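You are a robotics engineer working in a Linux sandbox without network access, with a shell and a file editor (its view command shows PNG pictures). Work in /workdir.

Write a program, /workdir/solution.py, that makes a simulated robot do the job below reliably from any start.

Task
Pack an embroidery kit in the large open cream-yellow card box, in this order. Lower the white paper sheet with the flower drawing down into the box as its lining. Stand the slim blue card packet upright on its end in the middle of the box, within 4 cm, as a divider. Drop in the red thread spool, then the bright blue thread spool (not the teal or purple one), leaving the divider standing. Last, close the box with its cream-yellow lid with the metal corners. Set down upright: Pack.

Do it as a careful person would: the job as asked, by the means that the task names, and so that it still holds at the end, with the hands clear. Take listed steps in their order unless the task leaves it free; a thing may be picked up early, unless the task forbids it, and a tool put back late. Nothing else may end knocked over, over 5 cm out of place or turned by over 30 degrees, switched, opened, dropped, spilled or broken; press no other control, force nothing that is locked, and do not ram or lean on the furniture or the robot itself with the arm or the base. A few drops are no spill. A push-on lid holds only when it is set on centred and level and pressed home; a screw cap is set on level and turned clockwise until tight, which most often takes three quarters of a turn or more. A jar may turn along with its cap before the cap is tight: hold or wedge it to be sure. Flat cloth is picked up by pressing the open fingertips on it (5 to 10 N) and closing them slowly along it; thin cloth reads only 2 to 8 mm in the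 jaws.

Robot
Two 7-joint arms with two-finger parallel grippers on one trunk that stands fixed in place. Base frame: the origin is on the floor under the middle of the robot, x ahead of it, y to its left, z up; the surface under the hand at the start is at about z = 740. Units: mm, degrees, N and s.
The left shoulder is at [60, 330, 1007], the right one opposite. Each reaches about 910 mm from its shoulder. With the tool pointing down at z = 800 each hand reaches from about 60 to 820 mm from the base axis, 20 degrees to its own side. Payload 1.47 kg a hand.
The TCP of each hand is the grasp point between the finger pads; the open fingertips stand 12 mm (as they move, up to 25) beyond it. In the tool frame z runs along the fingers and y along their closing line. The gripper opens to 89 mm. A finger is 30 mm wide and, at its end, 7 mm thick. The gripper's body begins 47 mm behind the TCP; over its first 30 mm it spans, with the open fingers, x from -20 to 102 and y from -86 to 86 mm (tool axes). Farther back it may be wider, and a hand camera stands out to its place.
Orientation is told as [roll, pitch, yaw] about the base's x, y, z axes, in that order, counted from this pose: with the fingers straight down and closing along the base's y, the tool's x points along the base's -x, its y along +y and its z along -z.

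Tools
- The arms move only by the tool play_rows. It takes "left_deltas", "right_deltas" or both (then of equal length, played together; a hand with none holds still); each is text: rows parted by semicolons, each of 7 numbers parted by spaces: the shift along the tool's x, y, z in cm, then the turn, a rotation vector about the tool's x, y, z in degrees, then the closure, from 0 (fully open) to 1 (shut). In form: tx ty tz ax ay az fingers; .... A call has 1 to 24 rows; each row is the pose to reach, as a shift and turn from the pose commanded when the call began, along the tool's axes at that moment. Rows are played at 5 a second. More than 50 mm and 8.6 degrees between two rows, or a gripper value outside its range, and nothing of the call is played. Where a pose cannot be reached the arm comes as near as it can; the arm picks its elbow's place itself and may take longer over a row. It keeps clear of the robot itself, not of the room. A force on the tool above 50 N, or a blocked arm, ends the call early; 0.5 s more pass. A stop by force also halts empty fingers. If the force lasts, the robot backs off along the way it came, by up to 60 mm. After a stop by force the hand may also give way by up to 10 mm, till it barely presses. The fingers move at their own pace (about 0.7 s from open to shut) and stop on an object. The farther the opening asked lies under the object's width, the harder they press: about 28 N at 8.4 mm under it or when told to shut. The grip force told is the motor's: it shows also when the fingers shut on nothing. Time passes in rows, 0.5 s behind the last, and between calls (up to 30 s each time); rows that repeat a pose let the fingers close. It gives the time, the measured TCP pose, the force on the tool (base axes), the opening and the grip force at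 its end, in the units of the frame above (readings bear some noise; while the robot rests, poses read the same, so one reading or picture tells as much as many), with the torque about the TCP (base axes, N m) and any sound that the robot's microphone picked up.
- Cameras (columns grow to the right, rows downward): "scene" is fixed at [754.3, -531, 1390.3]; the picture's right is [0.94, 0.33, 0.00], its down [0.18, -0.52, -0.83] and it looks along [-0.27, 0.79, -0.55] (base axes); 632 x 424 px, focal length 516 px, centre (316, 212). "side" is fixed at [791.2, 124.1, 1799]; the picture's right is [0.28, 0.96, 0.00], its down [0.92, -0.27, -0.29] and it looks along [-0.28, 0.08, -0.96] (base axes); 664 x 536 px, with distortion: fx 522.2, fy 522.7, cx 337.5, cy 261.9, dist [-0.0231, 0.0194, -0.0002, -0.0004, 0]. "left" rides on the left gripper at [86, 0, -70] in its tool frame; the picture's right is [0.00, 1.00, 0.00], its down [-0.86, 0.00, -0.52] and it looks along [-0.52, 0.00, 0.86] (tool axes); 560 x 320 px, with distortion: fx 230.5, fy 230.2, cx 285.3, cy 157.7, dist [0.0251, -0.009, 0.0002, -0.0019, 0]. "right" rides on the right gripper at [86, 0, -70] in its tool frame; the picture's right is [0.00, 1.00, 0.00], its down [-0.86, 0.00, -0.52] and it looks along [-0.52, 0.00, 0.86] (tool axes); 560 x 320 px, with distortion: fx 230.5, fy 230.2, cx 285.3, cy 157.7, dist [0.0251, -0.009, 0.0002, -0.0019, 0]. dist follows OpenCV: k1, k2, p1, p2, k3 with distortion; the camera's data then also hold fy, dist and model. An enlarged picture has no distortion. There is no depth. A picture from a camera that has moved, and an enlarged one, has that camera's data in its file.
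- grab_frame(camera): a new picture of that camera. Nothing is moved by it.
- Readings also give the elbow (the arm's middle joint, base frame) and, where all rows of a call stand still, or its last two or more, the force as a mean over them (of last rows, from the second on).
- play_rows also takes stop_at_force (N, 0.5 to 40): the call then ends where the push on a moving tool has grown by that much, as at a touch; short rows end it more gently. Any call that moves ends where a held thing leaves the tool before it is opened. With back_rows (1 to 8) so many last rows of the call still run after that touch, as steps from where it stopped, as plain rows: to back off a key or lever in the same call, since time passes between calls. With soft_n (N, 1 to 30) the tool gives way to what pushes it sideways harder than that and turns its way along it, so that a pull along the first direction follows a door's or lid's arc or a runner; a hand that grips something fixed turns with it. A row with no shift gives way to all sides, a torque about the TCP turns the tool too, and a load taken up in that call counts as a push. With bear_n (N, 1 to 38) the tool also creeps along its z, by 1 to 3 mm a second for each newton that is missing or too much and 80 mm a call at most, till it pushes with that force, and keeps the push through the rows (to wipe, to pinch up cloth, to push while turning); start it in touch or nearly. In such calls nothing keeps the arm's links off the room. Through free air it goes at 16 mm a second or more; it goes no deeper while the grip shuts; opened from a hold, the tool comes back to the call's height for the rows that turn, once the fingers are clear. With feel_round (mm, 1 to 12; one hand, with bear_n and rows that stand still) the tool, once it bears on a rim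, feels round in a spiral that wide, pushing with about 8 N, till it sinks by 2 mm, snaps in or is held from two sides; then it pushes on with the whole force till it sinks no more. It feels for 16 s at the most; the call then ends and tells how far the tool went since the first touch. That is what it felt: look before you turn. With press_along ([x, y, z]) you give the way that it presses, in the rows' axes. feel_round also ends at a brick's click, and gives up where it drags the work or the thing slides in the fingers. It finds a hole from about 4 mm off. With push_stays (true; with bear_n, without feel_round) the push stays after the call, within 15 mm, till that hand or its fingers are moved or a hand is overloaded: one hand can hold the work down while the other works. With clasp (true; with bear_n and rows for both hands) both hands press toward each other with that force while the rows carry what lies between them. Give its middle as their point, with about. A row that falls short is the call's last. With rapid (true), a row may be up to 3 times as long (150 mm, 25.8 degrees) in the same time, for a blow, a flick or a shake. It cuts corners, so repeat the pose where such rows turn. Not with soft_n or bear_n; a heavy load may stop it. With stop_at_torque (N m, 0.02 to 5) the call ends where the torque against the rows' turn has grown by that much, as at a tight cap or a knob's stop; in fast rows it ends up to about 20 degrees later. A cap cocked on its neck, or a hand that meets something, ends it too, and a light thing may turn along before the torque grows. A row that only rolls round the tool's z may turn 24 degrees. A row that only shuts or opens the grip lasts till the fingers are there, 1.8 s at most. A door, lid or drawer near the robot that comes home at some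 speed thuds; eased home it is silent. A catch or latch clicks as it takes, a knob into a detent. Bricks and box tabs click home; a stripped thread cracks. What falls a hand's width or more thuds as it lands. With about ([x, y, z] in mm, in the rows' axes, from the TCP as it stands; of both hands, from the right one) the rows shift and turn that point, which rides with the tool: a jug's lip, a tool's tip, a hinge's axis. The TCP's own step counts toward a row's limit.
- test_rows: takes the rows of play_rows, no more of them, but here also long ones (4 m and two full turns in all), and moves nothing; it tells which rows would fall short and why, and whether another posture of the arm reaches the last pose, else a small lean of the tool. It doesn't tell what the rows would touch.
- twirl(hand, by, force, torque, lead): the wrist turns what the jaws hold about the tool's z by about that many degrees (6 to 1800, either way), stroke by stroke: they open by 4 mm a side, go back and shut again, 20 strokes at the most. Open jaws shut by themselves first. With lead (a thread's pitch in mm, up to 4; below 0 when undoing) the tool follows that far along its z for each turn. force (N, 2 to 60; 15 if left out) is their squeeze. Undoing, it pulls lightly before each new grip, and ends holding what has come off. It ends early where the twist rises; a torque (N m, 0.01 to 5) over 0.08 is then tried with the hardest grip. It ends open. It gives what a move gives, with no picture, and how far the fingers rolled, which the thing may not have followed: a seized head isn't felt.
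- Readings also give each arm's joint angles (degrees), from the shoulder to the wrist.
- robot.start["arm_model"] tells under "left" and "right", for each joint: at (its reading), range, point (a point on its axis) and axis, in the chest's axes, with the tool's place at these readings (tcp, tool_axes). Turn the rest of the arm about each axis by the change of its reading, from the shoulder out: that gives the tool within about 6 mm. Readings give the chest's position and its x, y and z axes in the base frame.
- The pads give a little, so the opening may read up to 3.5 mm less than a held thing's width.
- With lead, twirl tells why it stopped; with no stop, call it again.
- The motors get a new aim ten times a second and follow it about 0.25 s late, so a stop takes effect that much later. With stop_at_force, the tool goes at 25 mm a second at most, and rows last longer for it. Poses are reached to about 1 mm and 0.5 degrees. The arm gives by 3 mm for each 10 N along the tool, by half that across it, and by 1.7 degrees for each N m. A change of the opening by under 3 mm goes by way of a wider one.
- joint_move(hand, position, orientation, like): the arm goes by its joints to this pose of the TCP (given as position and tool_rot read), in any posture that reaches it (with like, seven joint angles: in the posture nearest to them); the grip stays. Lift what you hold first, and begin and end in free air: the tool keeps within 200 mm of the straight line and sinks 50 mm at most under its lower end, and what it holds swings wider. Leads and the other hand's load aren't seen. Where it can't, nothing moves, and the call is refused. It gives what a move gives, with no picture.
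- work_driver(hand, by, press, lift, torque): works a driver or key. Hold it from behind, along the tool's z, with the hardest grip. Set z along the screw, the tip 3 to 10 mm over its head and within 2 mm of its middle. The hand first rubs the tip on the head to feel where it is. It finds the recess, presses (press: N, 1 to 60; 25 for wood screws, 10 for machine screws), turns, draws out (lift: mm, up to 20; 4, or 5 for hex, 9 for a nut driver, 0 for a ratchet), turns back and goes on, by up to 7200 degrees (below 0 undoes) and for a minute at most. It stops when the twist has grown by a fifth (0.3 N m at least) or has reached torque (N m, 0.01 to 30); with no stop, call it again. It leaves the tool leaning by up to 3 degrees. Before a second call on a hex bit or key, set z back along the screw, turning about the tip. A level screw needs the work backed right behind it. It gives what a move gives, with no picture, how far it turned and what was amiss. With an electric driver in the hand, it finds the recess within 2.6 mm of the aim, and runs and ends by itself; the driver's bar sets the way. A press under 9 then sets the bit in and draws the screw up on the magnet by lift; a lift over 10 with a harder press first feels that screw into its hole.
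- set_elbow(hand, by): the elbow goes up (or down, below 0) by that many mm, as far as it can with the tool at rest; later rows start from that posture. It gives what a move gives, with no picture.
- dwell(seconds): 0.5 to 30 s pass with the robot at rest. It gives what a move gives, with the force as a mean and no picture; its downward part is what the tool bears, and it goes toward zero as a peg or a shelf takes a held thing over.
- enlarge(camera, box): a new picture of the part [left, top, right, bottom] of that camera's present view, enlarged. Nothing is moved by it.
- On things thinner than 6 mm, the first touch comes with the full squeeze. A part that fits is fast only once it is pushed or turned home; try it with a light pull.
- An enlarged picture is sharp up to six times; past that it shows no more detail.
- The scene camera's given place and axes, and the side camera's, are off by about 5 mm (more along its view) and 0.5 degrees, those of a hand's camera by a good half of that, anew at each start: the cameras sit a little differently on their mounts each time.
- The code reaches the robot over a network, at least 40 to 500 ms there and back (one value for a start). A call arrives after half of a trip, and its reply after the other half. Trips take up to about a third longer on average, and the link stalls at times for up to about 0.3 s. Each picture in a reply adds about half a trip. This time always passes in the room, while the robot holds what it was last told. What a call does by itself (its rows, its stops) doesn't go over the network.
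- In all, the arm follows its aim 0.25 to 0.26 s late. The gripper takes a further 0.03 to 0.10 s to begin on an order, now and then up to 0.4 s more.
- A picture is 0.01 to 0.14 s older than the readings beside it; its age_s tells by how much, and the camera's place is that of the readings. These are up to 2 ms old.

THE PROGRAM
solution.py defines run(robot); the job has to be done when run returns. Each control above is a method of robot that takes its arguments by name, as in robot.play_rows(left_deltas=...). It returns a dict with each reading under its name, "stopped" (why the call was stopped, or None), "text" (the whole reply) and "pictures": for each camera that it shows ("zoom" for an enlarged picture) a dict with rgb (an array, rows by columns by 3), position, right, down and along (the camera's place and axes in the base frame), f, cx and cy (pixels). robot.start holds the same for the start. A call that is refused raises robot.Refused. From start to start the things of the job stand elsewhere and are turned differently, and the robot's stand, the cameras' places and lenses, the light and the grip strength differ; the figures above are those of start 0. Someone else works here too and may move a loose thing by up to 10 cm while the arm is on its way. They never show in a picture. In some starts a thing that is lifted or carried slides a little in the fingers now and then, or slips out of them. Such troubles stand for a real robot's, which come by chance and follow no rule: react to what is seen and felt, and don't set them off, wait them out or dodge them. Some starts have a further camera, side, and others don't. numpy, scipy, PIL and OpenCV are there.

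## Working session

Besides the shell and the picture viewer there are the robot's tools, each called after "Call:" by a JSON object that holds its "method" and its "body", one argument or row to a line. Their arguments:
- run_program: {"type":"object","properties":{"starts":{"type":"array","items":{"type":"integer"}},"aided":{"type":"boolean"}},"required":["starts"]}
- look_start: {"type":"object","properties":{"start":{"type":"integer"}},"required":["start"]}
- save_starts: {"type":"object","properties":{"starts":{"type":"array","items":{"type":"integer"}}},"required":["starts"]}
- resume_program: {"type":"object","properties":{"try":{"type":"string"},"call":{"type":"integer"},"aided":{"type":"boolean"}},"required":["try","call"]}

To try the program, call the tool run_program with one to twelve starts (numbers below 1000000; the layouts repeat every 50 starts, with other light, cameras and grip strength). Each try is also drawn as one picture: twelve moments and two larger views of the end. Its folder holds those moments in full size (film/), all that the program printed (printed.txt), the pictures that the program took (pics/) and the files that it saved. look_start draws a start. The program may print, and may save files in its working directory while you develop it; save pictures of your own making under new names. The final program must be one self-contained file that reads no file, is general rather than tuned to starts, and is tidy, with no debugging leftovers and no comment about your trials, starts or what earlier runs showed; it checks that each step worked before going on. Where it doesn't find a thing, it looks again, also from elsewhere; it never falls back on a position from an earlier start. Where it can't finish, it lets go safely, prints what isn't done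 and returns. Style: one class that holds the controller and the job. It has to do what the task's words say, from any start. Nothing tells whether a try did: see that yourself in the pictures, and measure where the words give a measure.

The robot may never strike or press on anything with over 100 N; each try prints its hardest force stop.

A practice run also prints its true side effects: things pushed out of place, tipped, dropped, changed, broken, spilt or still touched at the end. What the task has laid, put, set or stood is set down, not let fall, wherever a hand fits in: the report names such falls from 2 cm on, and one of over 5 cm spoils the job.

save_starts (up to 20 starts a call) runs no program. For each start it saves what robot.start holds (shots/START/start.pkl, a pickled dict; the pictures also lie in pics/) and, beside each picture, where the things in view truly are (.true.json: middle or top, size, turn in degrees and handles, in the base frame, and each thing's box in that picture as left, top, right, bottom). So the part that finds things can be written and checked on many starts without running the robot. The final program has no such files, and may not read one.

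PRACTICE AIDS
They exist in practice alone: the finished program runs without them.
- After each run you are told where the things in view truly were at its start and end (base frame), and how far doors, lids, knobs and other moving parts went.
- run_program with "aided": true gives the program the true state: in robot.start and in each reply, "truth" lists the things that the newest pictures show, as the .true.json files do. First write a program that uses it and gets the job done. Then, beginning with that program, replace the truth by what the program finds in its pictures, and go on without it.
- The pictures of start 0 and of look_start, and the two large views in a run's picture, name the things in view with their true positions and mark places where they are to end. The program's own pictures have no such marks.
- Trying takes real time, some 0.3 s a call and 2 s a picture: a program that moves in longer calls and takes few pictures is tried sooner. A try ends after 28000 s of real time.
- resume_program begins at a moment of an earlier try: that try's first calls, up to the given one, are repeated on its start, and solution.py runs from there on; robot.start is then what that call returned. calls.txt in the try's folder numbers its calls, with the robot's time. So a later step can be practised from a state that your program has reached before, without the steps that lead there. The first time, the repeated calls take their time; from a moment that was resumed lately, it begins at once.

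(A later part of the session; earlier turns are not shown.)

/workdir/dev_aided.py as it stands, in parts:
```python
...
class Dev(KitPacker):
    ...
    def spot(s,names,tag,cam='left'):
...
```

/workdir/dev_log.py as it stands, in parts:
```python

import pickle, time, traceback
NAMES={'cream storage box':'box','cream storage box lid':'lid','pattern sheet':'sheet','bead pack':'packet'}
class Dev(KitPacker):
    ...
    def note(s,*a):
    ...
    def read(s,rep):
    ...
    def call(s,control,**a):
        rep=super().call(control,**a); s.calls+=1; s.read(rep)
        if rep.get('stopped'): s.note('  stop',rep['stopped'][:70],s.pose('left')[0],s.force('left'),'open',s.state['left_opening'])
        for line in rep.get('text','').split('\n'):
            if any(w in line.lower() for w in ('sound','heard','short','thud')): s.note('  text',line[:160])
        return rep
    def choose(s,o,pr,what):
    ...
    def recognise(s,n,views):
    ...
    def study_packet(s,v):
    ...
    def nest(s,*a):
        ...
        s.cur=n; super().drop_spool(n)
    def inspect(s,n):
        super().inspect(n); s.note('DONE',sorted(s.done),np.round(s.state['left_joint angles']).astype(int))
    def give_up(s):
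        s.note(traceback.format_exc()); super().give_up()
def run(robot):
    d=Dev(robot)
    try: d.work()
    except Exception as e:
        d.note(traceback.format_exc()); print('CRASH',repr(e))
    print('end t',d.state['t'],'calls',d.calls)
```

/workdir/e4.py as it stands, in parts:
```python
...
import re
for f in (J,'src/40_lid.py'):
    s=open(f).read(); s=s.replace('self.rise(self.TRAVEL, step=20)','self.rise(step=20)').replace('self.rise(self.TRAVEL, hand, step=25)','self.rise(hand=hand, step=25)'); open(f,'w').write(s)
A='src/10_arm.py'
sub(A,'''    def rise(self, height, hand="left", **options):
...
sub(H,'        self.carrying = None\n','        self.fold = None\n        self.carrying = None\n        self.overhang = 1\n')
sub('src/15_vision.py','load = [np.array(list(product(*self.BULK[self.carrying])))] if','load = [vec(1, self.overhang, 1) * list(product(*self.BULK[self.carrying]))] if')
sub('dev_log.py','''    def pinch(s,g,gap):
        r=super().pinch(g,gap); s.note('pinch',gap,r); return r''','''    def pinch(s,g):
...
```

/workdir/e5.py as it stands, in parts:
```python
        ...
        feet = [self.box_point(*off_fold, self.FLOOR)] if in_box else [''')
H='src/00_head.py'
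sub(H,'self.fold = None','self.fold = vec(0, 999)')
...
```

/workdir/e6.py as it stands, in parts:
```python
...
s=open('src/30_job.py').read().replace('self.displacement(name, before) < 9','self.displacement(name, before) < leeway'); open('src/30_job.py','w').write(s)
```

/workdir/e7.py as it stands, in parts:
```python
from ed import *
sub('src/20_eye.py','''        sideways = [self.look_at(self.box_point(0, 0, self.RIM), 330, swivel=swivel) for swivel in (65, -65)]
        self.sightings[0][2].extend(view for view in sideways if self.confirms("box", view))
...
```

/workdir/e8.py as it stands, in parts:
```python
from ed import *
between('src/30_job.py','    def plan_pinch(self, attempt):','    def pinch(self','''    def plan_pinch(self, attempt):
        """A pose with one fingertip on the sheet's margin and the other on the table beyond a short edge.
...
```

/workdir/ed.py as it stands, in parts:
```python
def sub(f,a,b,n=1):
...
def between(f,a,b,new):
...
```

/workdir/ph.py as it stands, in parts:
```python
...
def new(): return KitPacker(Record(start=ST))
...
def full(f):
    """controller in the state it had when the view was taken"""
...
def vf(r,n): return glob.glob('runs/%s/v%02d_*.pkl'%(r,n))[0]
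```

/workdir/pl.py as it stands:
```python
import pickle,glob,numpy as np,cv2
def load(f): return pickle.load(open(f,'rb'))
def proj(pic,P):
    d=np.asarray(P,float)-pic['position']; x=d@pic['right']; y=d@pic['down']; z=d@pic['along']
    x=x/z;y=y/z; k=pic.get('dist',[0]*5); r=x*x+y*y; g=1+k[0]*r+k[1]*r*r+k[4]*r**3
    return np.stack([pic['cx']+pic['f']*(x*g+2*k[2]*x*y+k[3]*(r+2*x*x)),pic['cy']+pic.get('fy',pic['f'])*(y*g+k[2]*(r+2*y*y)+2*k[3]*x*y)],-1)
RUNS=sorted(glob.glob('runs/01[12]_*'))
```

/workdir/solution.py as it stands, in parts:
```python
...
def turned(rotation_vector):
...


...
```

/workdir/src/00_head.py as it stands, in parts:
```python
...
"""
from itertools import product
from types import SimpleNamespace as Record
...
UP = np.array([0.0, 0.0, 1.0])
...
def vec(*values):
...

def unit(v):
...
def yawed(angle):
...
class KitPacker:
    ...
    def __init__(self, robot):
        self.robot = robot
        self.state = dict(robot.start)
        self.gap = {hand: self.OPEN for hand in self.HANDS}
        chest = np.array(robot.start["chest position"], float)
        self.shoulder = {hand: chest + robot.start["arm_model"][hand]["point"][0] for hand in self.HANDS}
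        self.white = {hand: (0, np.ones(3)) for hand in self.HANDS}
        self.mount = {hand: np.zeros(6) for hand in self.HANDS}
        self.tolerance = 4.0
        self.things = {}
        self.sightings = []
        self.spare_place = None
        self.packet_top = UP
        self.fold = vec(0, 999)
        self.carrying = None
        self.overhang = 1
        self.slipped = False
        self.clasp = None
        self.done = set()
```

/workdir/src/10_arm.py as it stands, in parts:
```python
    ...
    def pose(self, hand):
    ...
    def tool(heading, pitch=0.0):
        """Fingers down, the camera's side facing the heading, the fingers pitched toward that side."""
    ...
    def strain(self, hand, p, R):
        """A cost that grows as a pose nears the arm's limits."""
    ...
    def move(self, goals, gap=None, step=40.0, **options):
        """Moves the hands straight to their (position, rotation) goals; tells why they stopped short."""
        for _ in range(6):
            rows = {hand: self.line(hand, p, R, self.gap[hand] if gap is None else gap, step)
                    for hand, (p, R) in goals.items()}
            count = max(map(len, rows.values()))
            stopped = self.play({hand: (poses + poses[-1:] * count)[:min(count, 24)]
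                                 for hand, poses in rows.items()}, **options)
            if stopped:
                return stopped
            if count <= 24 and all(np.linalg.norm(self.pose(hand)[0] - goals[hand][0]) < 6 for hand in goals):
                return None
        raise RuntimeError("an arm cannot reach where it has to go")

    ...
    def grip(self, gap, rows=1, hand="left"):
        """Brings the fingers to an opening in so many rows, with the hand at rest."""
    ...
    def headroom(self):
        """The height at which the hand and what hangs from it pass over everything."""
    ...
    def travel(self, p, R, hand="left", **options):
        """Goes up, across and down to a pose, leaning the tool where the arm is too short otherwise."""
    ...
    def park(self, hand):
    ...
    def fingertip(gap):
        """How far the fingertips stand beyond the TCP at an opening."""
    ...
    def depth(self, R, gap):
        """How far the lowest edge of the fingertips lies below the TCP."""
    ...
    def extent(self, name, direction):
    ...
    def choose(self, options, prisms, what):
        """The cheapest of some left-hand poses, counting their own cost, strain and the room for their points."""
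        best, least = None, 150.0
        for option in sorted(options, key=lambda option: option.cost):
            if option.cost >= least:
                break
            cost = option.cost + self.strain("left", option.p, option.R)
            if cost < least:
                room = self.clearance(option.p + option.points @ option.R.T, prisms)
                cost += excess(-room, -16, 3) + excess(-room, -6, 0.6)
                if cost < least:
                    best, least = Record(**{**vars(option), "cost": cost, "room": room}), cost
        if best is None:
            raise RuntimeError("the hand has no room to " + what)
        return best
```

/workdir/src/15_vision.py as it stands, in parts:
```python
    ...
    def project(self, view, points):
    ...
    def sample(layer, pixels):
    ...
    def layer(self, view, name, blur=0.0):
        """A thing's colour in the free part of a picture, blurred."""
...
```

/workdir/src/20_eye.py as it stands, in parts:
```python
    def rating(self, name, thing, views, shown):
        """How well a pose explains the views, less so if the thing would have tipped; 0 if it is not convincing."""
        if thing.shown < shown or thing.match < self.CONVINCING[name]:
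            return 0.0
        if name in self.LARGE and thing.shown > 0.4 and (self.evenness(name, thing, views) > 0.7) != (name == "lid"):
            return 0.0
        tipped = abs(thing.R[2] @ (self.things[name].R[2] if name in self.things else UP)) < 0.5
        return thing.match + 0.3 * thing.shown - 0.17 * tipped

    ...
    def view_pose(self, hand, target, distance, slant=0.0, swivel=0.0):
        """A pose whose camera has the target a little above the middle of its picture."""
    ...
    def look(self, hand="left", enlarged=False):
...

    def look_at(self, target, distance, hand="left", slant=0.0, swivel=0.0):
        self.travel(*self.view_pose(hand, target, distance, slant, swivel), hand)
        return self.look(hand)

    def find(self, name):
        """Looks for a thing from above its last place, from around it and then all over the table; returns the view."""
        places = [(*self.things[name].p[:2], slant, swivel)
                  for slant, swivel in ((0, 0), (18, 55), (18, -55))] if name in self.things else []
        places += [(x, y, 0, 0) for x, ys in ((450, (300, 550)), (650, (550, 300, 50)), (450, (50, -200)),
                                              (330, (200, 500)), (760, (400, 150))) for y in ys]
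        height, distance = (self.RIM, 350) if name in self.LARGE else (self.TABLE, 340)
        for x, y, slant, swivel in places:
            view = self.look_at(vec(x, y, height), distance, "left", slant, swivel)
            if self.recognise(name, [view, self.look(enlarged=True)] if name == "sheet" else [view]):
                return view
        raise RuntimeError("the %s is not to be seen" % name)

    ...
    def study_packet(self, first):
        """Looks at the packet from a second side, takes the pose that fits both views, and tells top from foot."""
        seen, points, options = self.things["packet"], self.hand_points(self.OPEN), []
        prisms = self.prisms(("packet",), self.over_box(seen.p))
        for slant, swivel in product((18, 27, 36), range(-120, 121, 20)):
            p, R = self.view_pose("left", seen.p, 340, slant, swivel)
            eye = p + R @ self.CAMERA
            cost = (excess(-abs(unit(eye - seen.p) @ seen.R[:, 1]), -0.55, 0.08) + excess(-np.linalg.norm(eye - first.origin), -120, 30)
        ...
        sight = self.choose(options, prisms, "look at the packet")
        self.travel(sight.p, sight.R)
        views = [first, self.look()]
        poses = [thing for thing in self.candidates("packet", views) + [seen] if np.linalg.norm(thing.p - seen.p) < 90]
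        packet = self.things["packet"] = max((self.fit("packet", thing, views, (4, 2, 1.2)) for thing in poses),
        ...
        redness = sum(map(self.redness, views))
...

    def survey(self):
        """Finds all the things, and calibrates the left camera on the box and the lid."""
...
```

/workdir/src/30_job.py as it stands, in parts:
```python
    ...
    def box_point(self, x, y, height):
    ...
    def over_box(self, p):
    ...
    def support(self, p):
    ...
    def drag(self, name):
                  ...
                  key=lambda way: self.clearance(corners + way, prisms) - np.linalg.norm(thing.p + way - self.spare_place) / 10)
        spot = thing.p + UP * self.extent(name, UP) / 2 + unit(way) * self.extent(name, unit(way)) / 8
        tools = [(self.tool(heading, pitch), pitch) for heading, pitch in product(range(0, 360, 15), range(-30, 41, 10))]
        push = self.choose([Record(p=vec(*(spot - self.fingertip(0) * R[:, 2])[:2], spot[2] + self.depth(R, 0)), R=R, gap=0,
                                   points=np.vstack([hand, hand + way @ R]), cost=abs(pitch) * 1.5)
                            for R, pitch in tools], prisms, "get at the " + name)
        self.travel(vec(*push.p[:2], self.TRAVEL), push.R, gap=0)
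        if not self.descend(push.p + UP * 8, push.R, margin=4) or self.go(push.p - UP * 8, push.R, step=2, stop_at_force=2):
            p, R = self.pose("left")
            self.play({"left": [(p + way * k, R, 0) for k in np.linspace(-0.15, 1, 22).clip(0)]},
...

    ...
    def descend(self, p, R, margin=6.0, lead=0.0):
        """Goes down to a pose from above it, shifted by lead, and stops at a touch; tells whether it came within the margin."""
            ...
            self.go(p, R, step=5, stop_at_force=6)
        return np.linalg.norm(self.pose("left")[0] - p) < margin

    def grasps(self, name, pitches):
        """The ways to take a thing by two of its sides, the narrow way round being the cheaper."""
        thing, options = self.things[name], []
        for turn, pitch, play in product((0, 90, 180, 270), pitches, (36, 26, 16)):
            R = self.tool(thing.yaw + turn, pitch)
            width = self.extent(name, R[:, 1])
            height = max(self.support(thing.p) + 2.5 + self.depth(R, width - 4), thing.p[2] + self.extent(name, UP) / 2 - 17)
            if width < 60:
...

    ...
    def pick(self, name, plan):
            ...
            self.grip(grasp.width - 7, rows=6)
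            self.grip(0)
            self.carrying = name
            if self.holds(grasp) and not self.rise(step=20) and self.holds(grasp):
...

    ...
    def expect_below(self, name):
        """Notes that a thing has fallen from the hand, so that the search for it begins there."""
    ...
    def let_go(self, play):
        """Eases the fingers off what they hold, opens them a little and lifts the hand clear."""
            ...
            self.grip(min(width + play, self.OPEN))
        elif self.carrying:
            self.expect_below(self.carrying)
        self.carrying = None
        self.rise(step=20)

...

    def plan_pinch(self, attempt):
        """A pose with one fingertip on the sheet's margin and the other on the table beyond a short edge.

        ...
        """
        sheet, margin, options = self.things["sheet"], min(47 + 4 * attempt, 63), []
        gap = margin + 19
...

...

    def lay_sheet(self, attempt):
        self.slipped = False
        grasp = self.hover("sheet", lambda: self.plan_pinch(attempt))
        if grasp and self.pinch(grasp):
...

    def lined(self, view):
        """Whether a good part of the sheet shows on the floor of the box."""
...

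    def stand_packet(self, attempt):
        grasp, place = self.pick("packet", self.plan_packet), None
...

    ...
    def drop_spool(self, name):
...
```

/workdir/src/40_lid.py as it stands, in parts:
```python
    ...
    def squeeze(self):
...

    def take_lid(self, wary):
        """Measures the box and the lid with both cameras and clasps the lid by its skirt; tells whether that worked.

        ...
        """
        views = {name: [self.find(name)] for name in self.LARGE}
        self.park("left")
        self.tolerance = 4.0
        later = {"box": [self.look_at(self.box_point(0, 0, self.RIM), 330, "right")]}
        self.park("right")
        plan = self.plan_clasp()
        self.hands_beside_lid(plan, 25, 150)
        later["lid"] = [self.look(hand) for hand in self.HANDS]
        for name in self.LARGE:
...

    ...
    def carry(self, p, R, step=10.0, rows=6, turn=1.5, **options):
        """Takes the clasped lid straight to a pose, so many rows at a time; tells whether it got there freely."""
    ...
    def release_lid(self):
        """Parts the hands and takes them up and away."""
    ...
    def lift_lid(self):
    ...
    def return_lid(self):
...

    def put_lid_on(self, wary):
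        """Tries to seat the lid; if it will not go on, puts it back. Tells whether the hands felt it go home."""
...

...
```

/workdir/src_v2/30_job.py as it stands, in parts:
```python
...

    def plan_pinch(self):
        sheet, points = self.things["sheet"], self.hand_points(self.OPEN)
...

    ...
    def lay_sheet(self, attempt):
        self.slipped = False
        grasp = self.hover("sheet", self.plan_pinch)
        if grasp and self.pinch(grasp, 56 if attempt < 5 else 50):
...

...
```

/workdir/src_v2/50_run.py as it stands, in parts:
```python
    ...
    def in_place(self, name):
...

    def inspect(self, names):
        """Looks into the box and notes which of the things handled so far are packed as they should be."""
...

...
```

Call:
{"method": "run_program", "body": {
  "starts": [24,11],
  "aided": true
}}

```text
start 24: the program ran to its end; ended at 541 s after 270 calls; force stops 0; side effects: bead pack tipped; bead pack was dropped, not set down; picture: runs/051_start24/film.png
truly, at the start (base frame, mm): pattern sheet middle [430.0, 250.0, 740.0]; cream storage box middle [690.0, 170.0, 802.0], turned 0.0 degrees; bead pack middle [519.0, 483.0, 795.0], turned -117.0 degrees; cream storage box top [690.0, 170.0, 744.0], turned 0.0 degrees; thread spool middle [400.0, 400.0, 755.0], turned -105.0 degrees; thread spool middle [400.0, 480.0, 755.0], turned -105.0 degrees; cream storage box lid middle [380.0, -50.0, 835.0], turned 0.0 degrees; archive box lid middle [380.0, -50.0, 806.0], turned 0.0 degrees; archive box middle [380.0, -50.0, 778.0], turned 0.0 degrees
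truly, at the end (base frame, mm): pattern sheet middle [430.0, 250.0, 740.0]; cream storage box middle [695.0, 165.0, 802.0], turned -1.0 degrees; bead pack middle [693.0, 159.0, 766.0], turned 62.0 degrees; cream storage box top [695.0, 165.0, 744.0], turned -1.0 degrees; thread spool middle [400.0, 400.0, 755.0], turned -105.0 degrees; thread spool middle [400.0, 480.0, 755.0], turned -105.0 degrees; cream storage box lid middle [380.0, -50.0, 835.0], turned 0.0 degrees; teal iron dial middle [946.0, 52.0, 830.0], turned to 0.0 degrees (shut 0.0, open 270.0)
truly, parts that move: teal iron dial turns from 0 (shut) to 270 (open) degrees: 0 at the start, 0 to 0 on the way, 0 at the end
v 4 +30: [28. -1.] z766 F[-2.2 -0.6  4. ] +30: [28. -1.] z766 F[-2.3  0.1  4.5]
p5 4 +30: [28. -1.] z766 F[-2.7  0.2  4.6] -30: [-27.   0.] z766 F[2.5 0.8 4.9]
p10 4 +30: [26.  0.] z766 F[-1.7  0.3  3.6] -30: [-28.   0.] z766 F[ 2.6 -0.3  5. ]
p20 4 +30: [28.  0.] z766 F[-1.6 -0.2  4.8] -30: [-29.  -1.] z766 F[ 2.6 -0.9  3.5]
p20 1.5 +30: [18.  0.] z766 F[-0.7  0.4  1.9] -30: [-17.   0.] z766 F[-0.3 -0.1  0.2]
p20 12 +30: [26. -1.] z766 F[-4.5  0.3 13.2] -30: [-17.  -2.] z766 F[ 5.3  0.7 11.4]
r10 4 -30: [-29.   0.] z766 F[ 0.9 -0.7  3.9] +30: [25. -1.] z766 F[-2.4  0.6  4.3]
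r20 4 -30: [-29.  -1.] z766 F[2.  1.  4.8] +30: [26. -2.] z766 F[-2.8  0.2  3.9]
p20o 4 +30: [27.  0.] z766 F[-1.8  0.4  3.8] -30: [-28.   0.] z766 F[ 1.9 -0.4  4.6]
r30 4 +30: [31. -1.] z766 F[-3.3  0.7  5.4] -30: [-28.   0.] z766 F[ 1.7 -0.4  3.4]

start 11: the program ran to its end; ended at 499 s after 271 calls; force stops 0; side effects: bead pack tipped; bead pack was let fall 4 cm into its place; picture: runs/051_start11/film.png
truly, at the start (base frame, mm): pattern sheet middle [430.0, 250.0, 740.0]; cream storage box middle [690.0, 170.0, 802.0], turned 0.0 degrees; bead pack middle [524.0, 502.0, 795.0], turned -145.0 degrees; cream storage box top [690.0, 170.0, 744.0], turned 0.0 degrees; thread spool middle [400.0, 400.0, 755.0], turned -105.0 degrees; thread spool middle [400.0, 480.0, 755.0], turned -105.0 degrees; cream storage box lid middle [380.0, -50.0, 835.0], turned 0.0 degrees; archive box lid middle [380.0, -50.0, 806.0], turned 0.0 degrees; archive box middle [380.0, -50.0, 778.0], turned 0.0 degrees
truly, at the end (base frame, mm): pattern sheet middle [430.0, 250.0, 740.0]; cream storage box middle [696.0, 166.0, 802.0], turned -1.0 degrees; bead pack middle [690.0, 163.0, 766.0], turned 18.0 degrees; cream storage box top [696.0, 166.0, 744.0], turned -1.0 degrees; thread spool middle [400.0, 400.0, 755.0], turned -105.0 degrees; thread spool middle [400.0, 480.0, 755.0], turned -105.0 degrees; cream storage box lid middle [380.0, -50.0, 835.0], turned 0.0 degrees; teal iron dial middle [946.0, 52.0, 830.0], turned to 0.0 degrees (shut 0.0, open 270.0)
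truly, parts that move: teal iron dial turns from 0 (shut) to 270 (open) degrees: 0 at the start, 0 to 0 on the way, 0 at the end
v 4 +30: [28. -1.] z766 F[-1.9 -0.5  4.1] +30: [28. -1.] z766 F[-2.  -0.3  3.1]
p5 4 -30: [-30.   1.] z766 F[2.9 0.6 3.9] +30: [28.  0.] z766 F[-2.3  0.8  3.4]
p10 4 -30: [-28.   0.] z766 F[2.3 0.1 3.5] +30: [26. -1.] z766 F[-2.6  0.6  5. ]
p20 4 +30: [27.  0.] z766 F[-1.6 -0.7  5.1] -30: [-29.  -1.] z766 F[2.2 0.8 4.5]
p20 1.5 +30: [12.  0.] z766 F[-0.5  0.4 -0.9] -30: [-16.   0.] z766 F[ 1.4 -0.1  1.8]
p20 12 +30: [26. -2.] z766 F[-5.7  0.2 12.6] -30: [-18.  -2.] z766 F[ 5.   0.3 11.4]
r10 4 -30: [-29.   1.] z766 F[-0.3 -0.4  3.5] +30: [30. -1.] z766 F[-1.8 -0.1  3.6]
r20 4 -30: [-29.   1.] z766 F[2.6 0.5 4. ] +30: [28. -1.] z766 F[-1.8 -0.2  4.1]
p20o 4 -30: [-29.   0.] z766 F[ 2.5 -0.7  2.5] +30: [27.  0.] z766 F[-0.7  0.1  3.7]
r30 4 +30: [28. -1.] z766 F[-2.5  0.5  5.3] -30: [-28.   0.] z766 F[0.7 1.  3.8]
```

```bash
cd /workdir && cat > t3.py <<'E'
import glob,re,numpy as np
from ph import yawed
for f in sorted(glob.glob('runs/*/log.txt')):
    L=open(f).read().split('\n'); what=None; box=None; last=-9
    for i,l in enumerate(L):
        m=re.search(r'plan (pinch the sheet|grasp the \w+)',l)
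        if m: what=m.group(1).split()[-1]
        m=re.search(r'TRUE box \[([^\]]*)\] (\S+)',l)
        if m: box=np.array(m.group(1).split(),float),float(m.group(2))
        if 'left the tool' in l and what=='packet' and box:
            t=float(l.split()[0])
            if t-last<4: continue
            last=t; p=np.array(re.search(r'\[([^\]]*)\]',l).group(1).split(),float); land=None
            for l2 in L[i-2:]:
                m2=re.search(r'TRUE packet \[([^\]]*)\] (\S+) tilt (\S+)',l2)
                if m2: land=np.array(m2.group(1).split(),float),m2.group(3)
                if 'DONE' in l2: break
            prev=[x for x in L[:i] if ' plan ' in x][-1]
            print(f[5:16],'t %.0f (+%.0f)'%(t,t-float(prev.split()[0])),'at',p.round(),'lands',land[0] if land else None,land[1] if land else None,'inbox',((land[0]-box[0])@yawed(box[1]))[:2].round() if land else None)
E
python t3.py
```

```text
011_start0/ t 66 (+2) at [661. 364. 988.] lands [741. 229. 799.] 0 inbox [1. 9.]
019_start2/ t 123 (+5) at [692. 152. 987.] lands [581. 240. 750.] 90 inbox [-163.  179.]
020_start0/ t 99 (+17) at [564. 536. 988.] lands None None inbox None
025_start13 t 104 (+3) at [663. 344. 989.] lands [650. 433. 795.] 0 inbox [-26. 261.]
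025_start3/ t 98 (+2) at [411. 444. 989.] lands [343. 513. 795.] 0 inbox [-385.  302.]
030_start18 t 108 (+4) at [606. 238. 990.] lands [587. 382. 762.] 90 inbox [-237.  -94.]
030_start18 t 135 (+2) at [589. 393. 990.] lands [548. 393. 750.] 90 inbox [-251. -132.]
030_start28 t 168 (+3) at [503. 286. 991.] lands [344. 292. 750.] 90 inbox [-296.  122.]
030_start28 t 200 (+3) at [401. 272. 989.] lands [372. 239. 750.] 90 inbox [-268.   69.]
030_start31 t 104 (+18) at [341. 508. 991.] lands None None inbox None
035_start35 t 140 (+22) at [520. 263. 991.] lands [575. 417. 750.] 90 inbox [-18. 258.]
035_start35 t 228 (+20) at [370. 246. 984.] lands None None inbox None
035_start38 t 108 (+18) at [576. 256. 993.] lands None None inbox None
035_start38 t 131 (+18) at [578. 252. 978.] lands None None inbox None
036_start30 t 480 (+3) at [422. 212. 990.] lands [498. 113. 750.] 90 inbox [-192.   -7.]
036_start34 t 153 (+3) at [395. 296. 990.] lands [475. 254. 762.] 90 inbox [186. -81.]
036_start34 t 224 (+7) at [382. 282. 860.] lands [381. 300. 762.] 90 inbox [ 276. -134.]
036_start34 t 322 (+2) at [524. 245. 988.] lands [435. 282. 795.] 0 inbox [ 224. -112.]
036_start34 t 374 (+3) at [574. 223. 989.] lands [525. 246. 795.] 0 inbox [136. -70.]
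036_start38 t 208 (+22) at [440. 215. 878.] lands [472. 242. 750.] 90 inbox [-268.   72.]
045_start38 t 212 (+22) at [458. 220. 948.] lands [486. 251. 750.] 90 inbox [-254.   81.]
045_start38 t 255 (+22) at [461. 221. 874.] lands [482. 248. 750.] 90 inbox [-258.   78.]
045_start38 t 329 (+23) at [398. 254. 992.] lands [435. 293. 750.] 90 inbox [-305.  123.]
046_start52 t 127 (+23) at [495. 560. 993.] lands None None inbox None
046_start52 t 174 (+4) at [633. 258. 990.] lands [546. 272. 762.] 90 inbox [-195.  214.]
046_start52 t 301 (+23) at [466. 255. 908.] lands [471. 220. 762.] 90 inbox [-270.  162.]
046_start52 t 342 (+24) at [464. 255. 877.] lands [470. 218. 762.] 90 inbox [-271.  160.]
046_start54 t 122 (+3) at [613. 294. 988.] lands [575. 388. 795.] 0 inbox [  73. -182.]
050_start30 t 121 (+26) at [545. 194. 990.] lands [542. 194. 795.] 0 inbox [-148.   74.]
050_start67 t 126 (+21) at [587. 209. 992.] lands [650. 227. 755.] 90 inbox [-20.  46.]
050_start67 t 243 (+13) at [433. 274. 891.] lands [435. 283. 750.] 90 inbox [-236.   98.]
050_start67 t 342 (+3) at [586. 195. 987.] lands [518. 279. 750.] 90 inbox [-153.   95.]
```

```bash
cd /workdir && cat > t4.py <<'E'
from ph import *
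import re
for r in sorted(glob.glob('runs/046_*')+glob.glob('runs/050_*')+glob.glob('runs/045_*')):
    L=open(r+'/log.txt').read().split('\n'); out=[]; n=None; seen=[]
    for l in L:
        m=re.search(r'see box \[(\d+)\]',l)
        if m: n=int(m.group(1))
        if 'DONE' in l:
            k,v=full(vf(r[5:],n)); k.recognise('box',[v])
            floor = np.array([k.box_point(x, y, k.FLOOR) for x in range(-100, 101, 5) for y in range(-135, 136, 5)])
            px=k.project(v,floor)
            paper = (k.sample(k.layer(v, "box"), px) < 0.1) & (k.sample(v.rgb.min(axis=2) * v.free, px) > 100)
            out.append('%.2f'%(25*paper.sum()/105/148))
    print(r[5:],*out)
E
python t4.py
```

```text
045_start19 0.89 0.80 0.82 0.85
045_start22 0.92 0.82 0.85 0.85
045_start23 0.90 0.81 0.79 0.81
045_start25 0.90 0.81 0.81 0.86
045_start32 0.89 0.81 0.80 0.78
045_start33 0.89 0.82 0.79 0.82
045_start34 0.84 0.78 0.77 0.81
045_start35 0.89 0.84 0.86 0.86
045_start36 0.90 0.84 0.89 0.87
045_start37 0.91 0.83 0.83 0.89
045_start38 0.73 0.73 0.74 0.73 0.73 0.74 0.73 0.74 0.75 0.79
045_start39 0.98 0.90 0.87 0.93
046_start50 0.90 0.85 0.83 0.83
046_start51 0.93 0.84 0.85 0.89
046_start52 0.89 0.92 0.91 0.91 0.91 0.92 0.91 0.84 0.88 0.87
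046_start53 0.89 0.79 0.77 0.80
046_start54 0.91 0.90 0.81 0.85 0.90
046_start55 0.91 0.84 0.85 0.86
046_start56 0.77 0.63 0.65
046_start57 0.85 0.75 0.76 0.82
046_start58 0.91 0.81 0.80 0.82
046_start59 0.90 0.80 0.84 0.87
046_start60 0.91 0.81 0.84 0.86
046_start61 0.88 0.80 0.79 0.82
050_start24 0.90 0.95 0.92 0.91 0.90
050_start26 0.92 0.85 0.94 0.85
050_start30 0.90 0.90 0.90 0.23 0.24 0.24
050_start34 0.93 0.79 0.92 0.93 0.84
050_start38 0.93 1.00
050_start67 0.90 1.05 0.95 0.95 0.95 0.95 0.95 0.94 0.86
050_start68 0.88 0.89
050_start69 0.90 0.96 0.92 0.92 0.82
050_start70 0.90 0.90
050_start71 0.91 0.91 0.96 0.95 0.85
```

```bash
cd /workdir && cp -r src src_v3 && cat > e9.py <<'E'
from ed import *
sub('00_head.py','from itertools import product','from contextlib import suppress\nfrom itertools import product')
sub('00_head.py','''        self.tolerance = 4.0
''','''        self.tolerance = 4.0
        self.convincing = dict(self.CONVINCING)
''')
sub('00_head.py','''        self.clasp = None
        self.done = set()
''','''        self.clasp = None
        self.seated = False
        self.chosen = None
        self.shunned = []
        self.attempts = {}
        self.done = set()
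''')
for f in ('15_vision.py','20_eye.py'):
    sub(f,'self.CONVINCING[','self.convincing[',0)
sub('10_arm.py','''            if count <= 24 and all(np.linalg.norm(self.pose(hand)[0] - goals[hand][0]) < 6 for hand in goals):
                return None
''','''            if count <= 24:
                short = [hand for hand in goals if np.linalg.norm(self.pose(hand)[0] - goals[hand][0]) >= 6]
                if not short:
                    return None
                with suppress(self.robot.Refused):
                    self.call("set_elbow", hand=short[0], by=150)
''')
sub('10_arm.py','''            cost = option.cost + self.strain("left", option.p, option.R)
''','''            cost = option.cost + self.strain("left", option.p, option.R) + 40 * sum(
                np.linalg.norm(option.p - p) < 20 and (option.R.T @ R).trace() > 2.9 for p, R in self.shunned)
''')
sub('10_arm.py','''"""The cheapest of some left-hand poses, counting their own cost, strain and the room for their points."""''','''"""The cheapest of some left-hand poses, counting strain, earlier failures and the room for their points."""''')
sub('10_arm.py','''        return best
''','''        self.chosen = best.p, best.R
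        return best
''')
# looking
sub('20_eye.py','''        self.travel(*self.view_pose(hand, target, distance, slant, swivel), hand)
        return self.look(hand)
''','''        return self.look_from(*self.view_pose(hand, target, distance, slant, swivel), hand)
''')
sub('20_eye.py','''    def look_at(self''','''    def look_from(self, p, R, hand="left"):
        """A view from a pose, or from as near to it as the arm gets."""
        with suppress(RuntimeError):
            self.travel(p, R, hand)
        return self.look(hand)

    def look_at(self''')
sub('20_eye.py','''        self.travel(sight.p, sight.R)
        views = [first, self.look()]
''','''        views = [first, self.look_from(sight.p, sight.R)]
''')
sub('20_eye.py','''        raise RuntimeError("the %s is not to be seen" % name)''','''        self.convincing[name] *= 0.85
        raise RuntimeError("the %s is not to be seen" % name)''')
sub('20_eye.py','''        """Looks for a thing from above its last place, from around it and then all over the table; returns the view."""''','''        """Looks for a thing from above its last place, from around it and then all over the table; returns the view.

        After a search in vain, a poorer match will do, as for a thing that leans or is partly hidden.
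        """''')
sub('20_eye.py','''        self.grip(0)
        views = [''','''        self.park("right")
        self.grip(0)
        self.sightings = []
        views = [''')
# drag
sub('30_job.py','''        spot = thing.p + UP * self.extent(name, UP) / 2 + unit(way) * self.extent(name, unit(way)) / 8
        tools = [(self.tool(heading, pitch), pitch) for heading, pitch in product(range(0, 360, 15), range(-30, 41, 10))]
        push = self.choose([Record(p=vec(*(spot - self.fingertip(0) * R[:, 2])[:2], spot[2] + self.depth(R, 0)), R=R, gap=0,
                                   points=np.vstack([hand, hand + way @ R]), cost=abs(pitch) * 1.5)
                            for R, pitch in tools], prisms, "get at the " + name)
''','''        spot = thing.p + UP * self.extent(name, UP) / 2 + unit(way) * self.extent(name, unit(way)) / 8
        options = []
        for heading, pitch in product(range(0, 360, 15), range(-30, 41, 10)):
            R = self.tool(heading, pitch)
            lowest_edge = R @ vec(-15 * np.sign(pitch), 0, self.fingertip(0))
            options.append(Record(p=spot - lowest_edge, R=R, gap=0, points=np.vstack([hand, hand + way @ R]), cost=abs(pitch)))
        push = self.choose(options, prisms, "get at the " + name)
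''')
sub('30_job.py','''        return np.linalg.norm(self.pose("left")[0] - p) < margin
''','''        arrived = np.linalg.norm(self.pose("left")[0] - p) < margin
        if not arrived:
            self.shunned.append((p, R))
        return arrived
''')
sub('30_job.py','''        thing, options = self.things[name], []
        for turn, pitch, play in''','''        thing, options = self.things[name], []
        lowest = self.FLOOR + 6 if self.over_box(thing.p) else self.TABLE + 2.5
        for turn, pitch, play in''')
sub('30_job.py','max(self.support(thing.p) + 2.5 + self.depth','max(lowest + self.depth')
# lid
sub('40_lid.py','def take_lid(self, wary):','def take_lid(self, view, wary):')
sub('40_lid.py','''        views = {name: [self.find(name)] for name in self.LARGE}
''','''        views = {"lid": [view], "box": [self.find("box")]}
''')
between('40_lid.py','    def put_lid_on(self',None,'''    def put_lid_on(self, view, wary):
        """Tries to seat the lid; if it will not go on, puts it back."""
        self.seated = False
        if self.take_lid(view, wary):
            for side, play in ((-1, 9), (1, 15)):
                if self.lift_lid() and self.carry(self.box_point(0, 0, self.RIM + 30), yawed(self.clasp.yaw)):
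                    self.seated = self.nest(side, play)
                if self.seated or self.squeeze() < self.SQUEEZE / 3:
                    break
            else:
                self.return_lid()
        if self.seated:
            self.things["lid"] = Record(**{**vars(self.things["box"]), "p": self.box_point(0, 0, self.RIM - 13)})
        self.release_lid()

    def close_box(self):
        for attempt in range(5):
            view = self.find("lid")
            offset = self.things["lid"].p - self.box_point(0, 0, self.RIM - 13)
            if np.linalg.norm(offset[:2]) < 30 and (self.seated or abs(offset[2]) < 4):
                self.done.add("lid")
                return
            self.put_lid_on(view, wary=attempt == 0)
        raise RuntimeError("the lid does not go on")
''')
between('50_run.py','    def inspect(self','def run(robot)','''    def inspect(self):
        """Looks into the box and notes which of the things handled so far are packed as they should be."""
        inside = self.find("box")
        for name in self.attempts:
            if name == "sheet" and ("packet" in self.done or self.lined(inside)):
                self.done.add(name)
                continue
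            self.done.discard(name)
            expected = self.things[name].p
            view = inside if self.recognise(name, [inside]) else self.find(name)
            if name == "packet" and not (self.in_place(name) and np.linalg.norm(self.things[name].p - expected) < 20):
                self.study_packet(view)
            if self.in_place(name):
                self.done.add(name)

    def pending(self):
        return [name for name in self.CONTENTS + ("lid",) if name not in self.done]

    def pack(self):
        """Does the steps that are still to do, in their order, and looks at the outcome of each."""
        if self.spare_place is None:
            self.survey()
        elif self.pending() != ["lid"]:
            self.inspect()
        while self.pending() != ["lid"]:
            name = self.pending()[0]
            self.attempts[name] = self.attempts.get(name, 0) + 1
            if self.attempts[name] > 14:
                raise RuntimeError("the %s does not get into the box as it should" % name)
            if name == "sheet":
                self.lay_sheet()
            elif name == "packet":
                self.stand_packet()
            else:
                self.drop_spool(name)
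            self.inspect()
        self.close_box()

    def clear_hands(self):
        """Sets down whatever is held, and takes the hands up."""
        if self.clasp and not self.seated:
            self.return_lid()
        elif self.carrying:
            self.travel(vec(*self.spare_place[:2], self.headroom()), self.tool(0), step=25)
            self.descend(self.spare_place + UP * 20, self.tool(0))
            self.let_go(50)
        self.release_lid()

    def work(self):
        """Packs the box; after a setback, clears the hands and takes the job up again in another way."""
        for _ in range(4):
            try:
                self.pack()
                break
            except (RuntimeError, self.robot.Refused) as trouble:
                print("Setback: %s." % trouble)
                self.shunned += [self.chosen] if self.chosen else []
                with suppress(RuntimeError, self.robot.Refused):
                    self.clear_hands()
        with suppress(RuntimeError, self.robot.Refused):
            self.park("left")
        print("Not done: %s." % ", ".join(self.pending()) if self.pending() else "The kit is packed and the box is closed.")


''')
sub('30_job.py','def plan_pinch(self, attempt):','def plan_pinch(self):')
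sub('30_job.py','min(47 + 4 * attempt, 63)','min(43 + 4 * self.attempts["sheet"], 63)')
sub('30_job.py','def lay_sheet(self, attempt):','def lay_sheet(self):')
sub('30_job.py','lambda: self.plan_pinch(attempt))','self.plan_pinch)')
sub('30_job.py','def stand_packet(self, attempt):','def stand_packet(self):')
sub('30_job.py','''        elif self.carrying:
            self.expect_below(self.carrying)
''','''        elif self.carrying:
            self.expect_below(self.carrying)
            self.grip(play)
''')
sub('dev_log.py','''    def inspect(s,n):
        super().inspect(n);''','''    def inspect(s):
        super().inspect();''')
sub('dev_log.py','''    def give_up(s):
        s.note(traceback.format_exc()); super().give_up()''','''    def clear_hands(s):
        s.note('SETBACK',' < '.join(f.name for f in traceback.extract_tb(sys.exc_info()[2])[::-1]),sys.exc_info()[1]); super().clear_hands()''')
sub('dev_log.py','import pickle,','import sys, pickle,')
sub('dev_log.py',"rep=super().call(control,**a); s.calls+=1; s.read(rep)","rep=super().call(control,**a); s.calls+=1; s.read(rep)\n        if control=='set_elbow': s.note('ELBOW',np.round(rep['left_joint angles']).astype(int),rep['left_elbow'])")
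E
python e9.py && sed -n '/def let_go/,/def plan_pinch/p' src/30_job.py && python -c "
from ph import *
k=new(); print(k.tool(0,20)@vec(-15,0,25), k.tool(0,20)@vec(15,0,25),k.depth(k.tool(0,20),0))"
```

```text
    def let_go(self, play):
        """Eases the fingers off what they hold, opens them a little and lifts the hand clear."""
        width = self.state["left_opening"]
        if self.carrying and width > 6:
            self.grip(width - 5)
            self.grip(min(width + 8, self.OPEN), rows=5)
            self.grip(min(width + play, self.OPEN))
        elif self.carrying:
            self.expect_below(self.carrying)
            self.grip(play)
        self.carrying = None
        self.rise(step=20)

    # ------------------------------------------------------------------ the sheet

    def plan_pinch(self):
[ -5.5   0.  -28.6] [ 22.6   0.  -18.4] 28.622617669532737
```

```bash
cd /workdir && cat > x8.py <<'E'

class Fault(Dev):
    dropped=False
    def pick(s,name,plan):
        g=super().pick(name,plan)
        if g and not s.dropped:
            s.dropped=True; rng=np.random.default_rng(int(s.truth['box'].p.sum()+s.truth['packet'].p.sum())+SEED)
            p,R=s.pose('left'); q=p+(s.box_point(0,0,990)-p)*rng.uniform(*RANGE); R=turned(rng.uniform(-7,7,3))@yawed(rng.uniform(-40,40))@R
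            s.travel(q,R); s.grip(60); s.grip(0)
            t=s.truth['packet']; b=s.truth['box']; print('landed',t.p,np.round((t.p-b.p)@b.R),'tilt',t.tilt); s.note('DROPPED'); return None
        return g
    def survey(s):
        super().survey(); s.CONTENTS=('sheet','packet')
    def close_box(s):
        s.done.add('lid'); t=s.truth['packet']; print('end',np.round(t.p-s.truth['box'].p),'tilt',t.tilt,'sheet',np.round(s.truth['sheet'].p-s.truth['box'].p),s.truth['sheet'].tilt,s.attempts)
SEED=0; RANGE=(0.3,1.05)
def run(robot):
    d=Fault(robot)
    try: d.work()
    except Exception as e:
        d.note(traceback.format_exc()); print('CRASH',repr(e))
E
cat src/*.py dev_log.py x8.py > solution.py; python -c "import solution"
```

```text
(no output)
```

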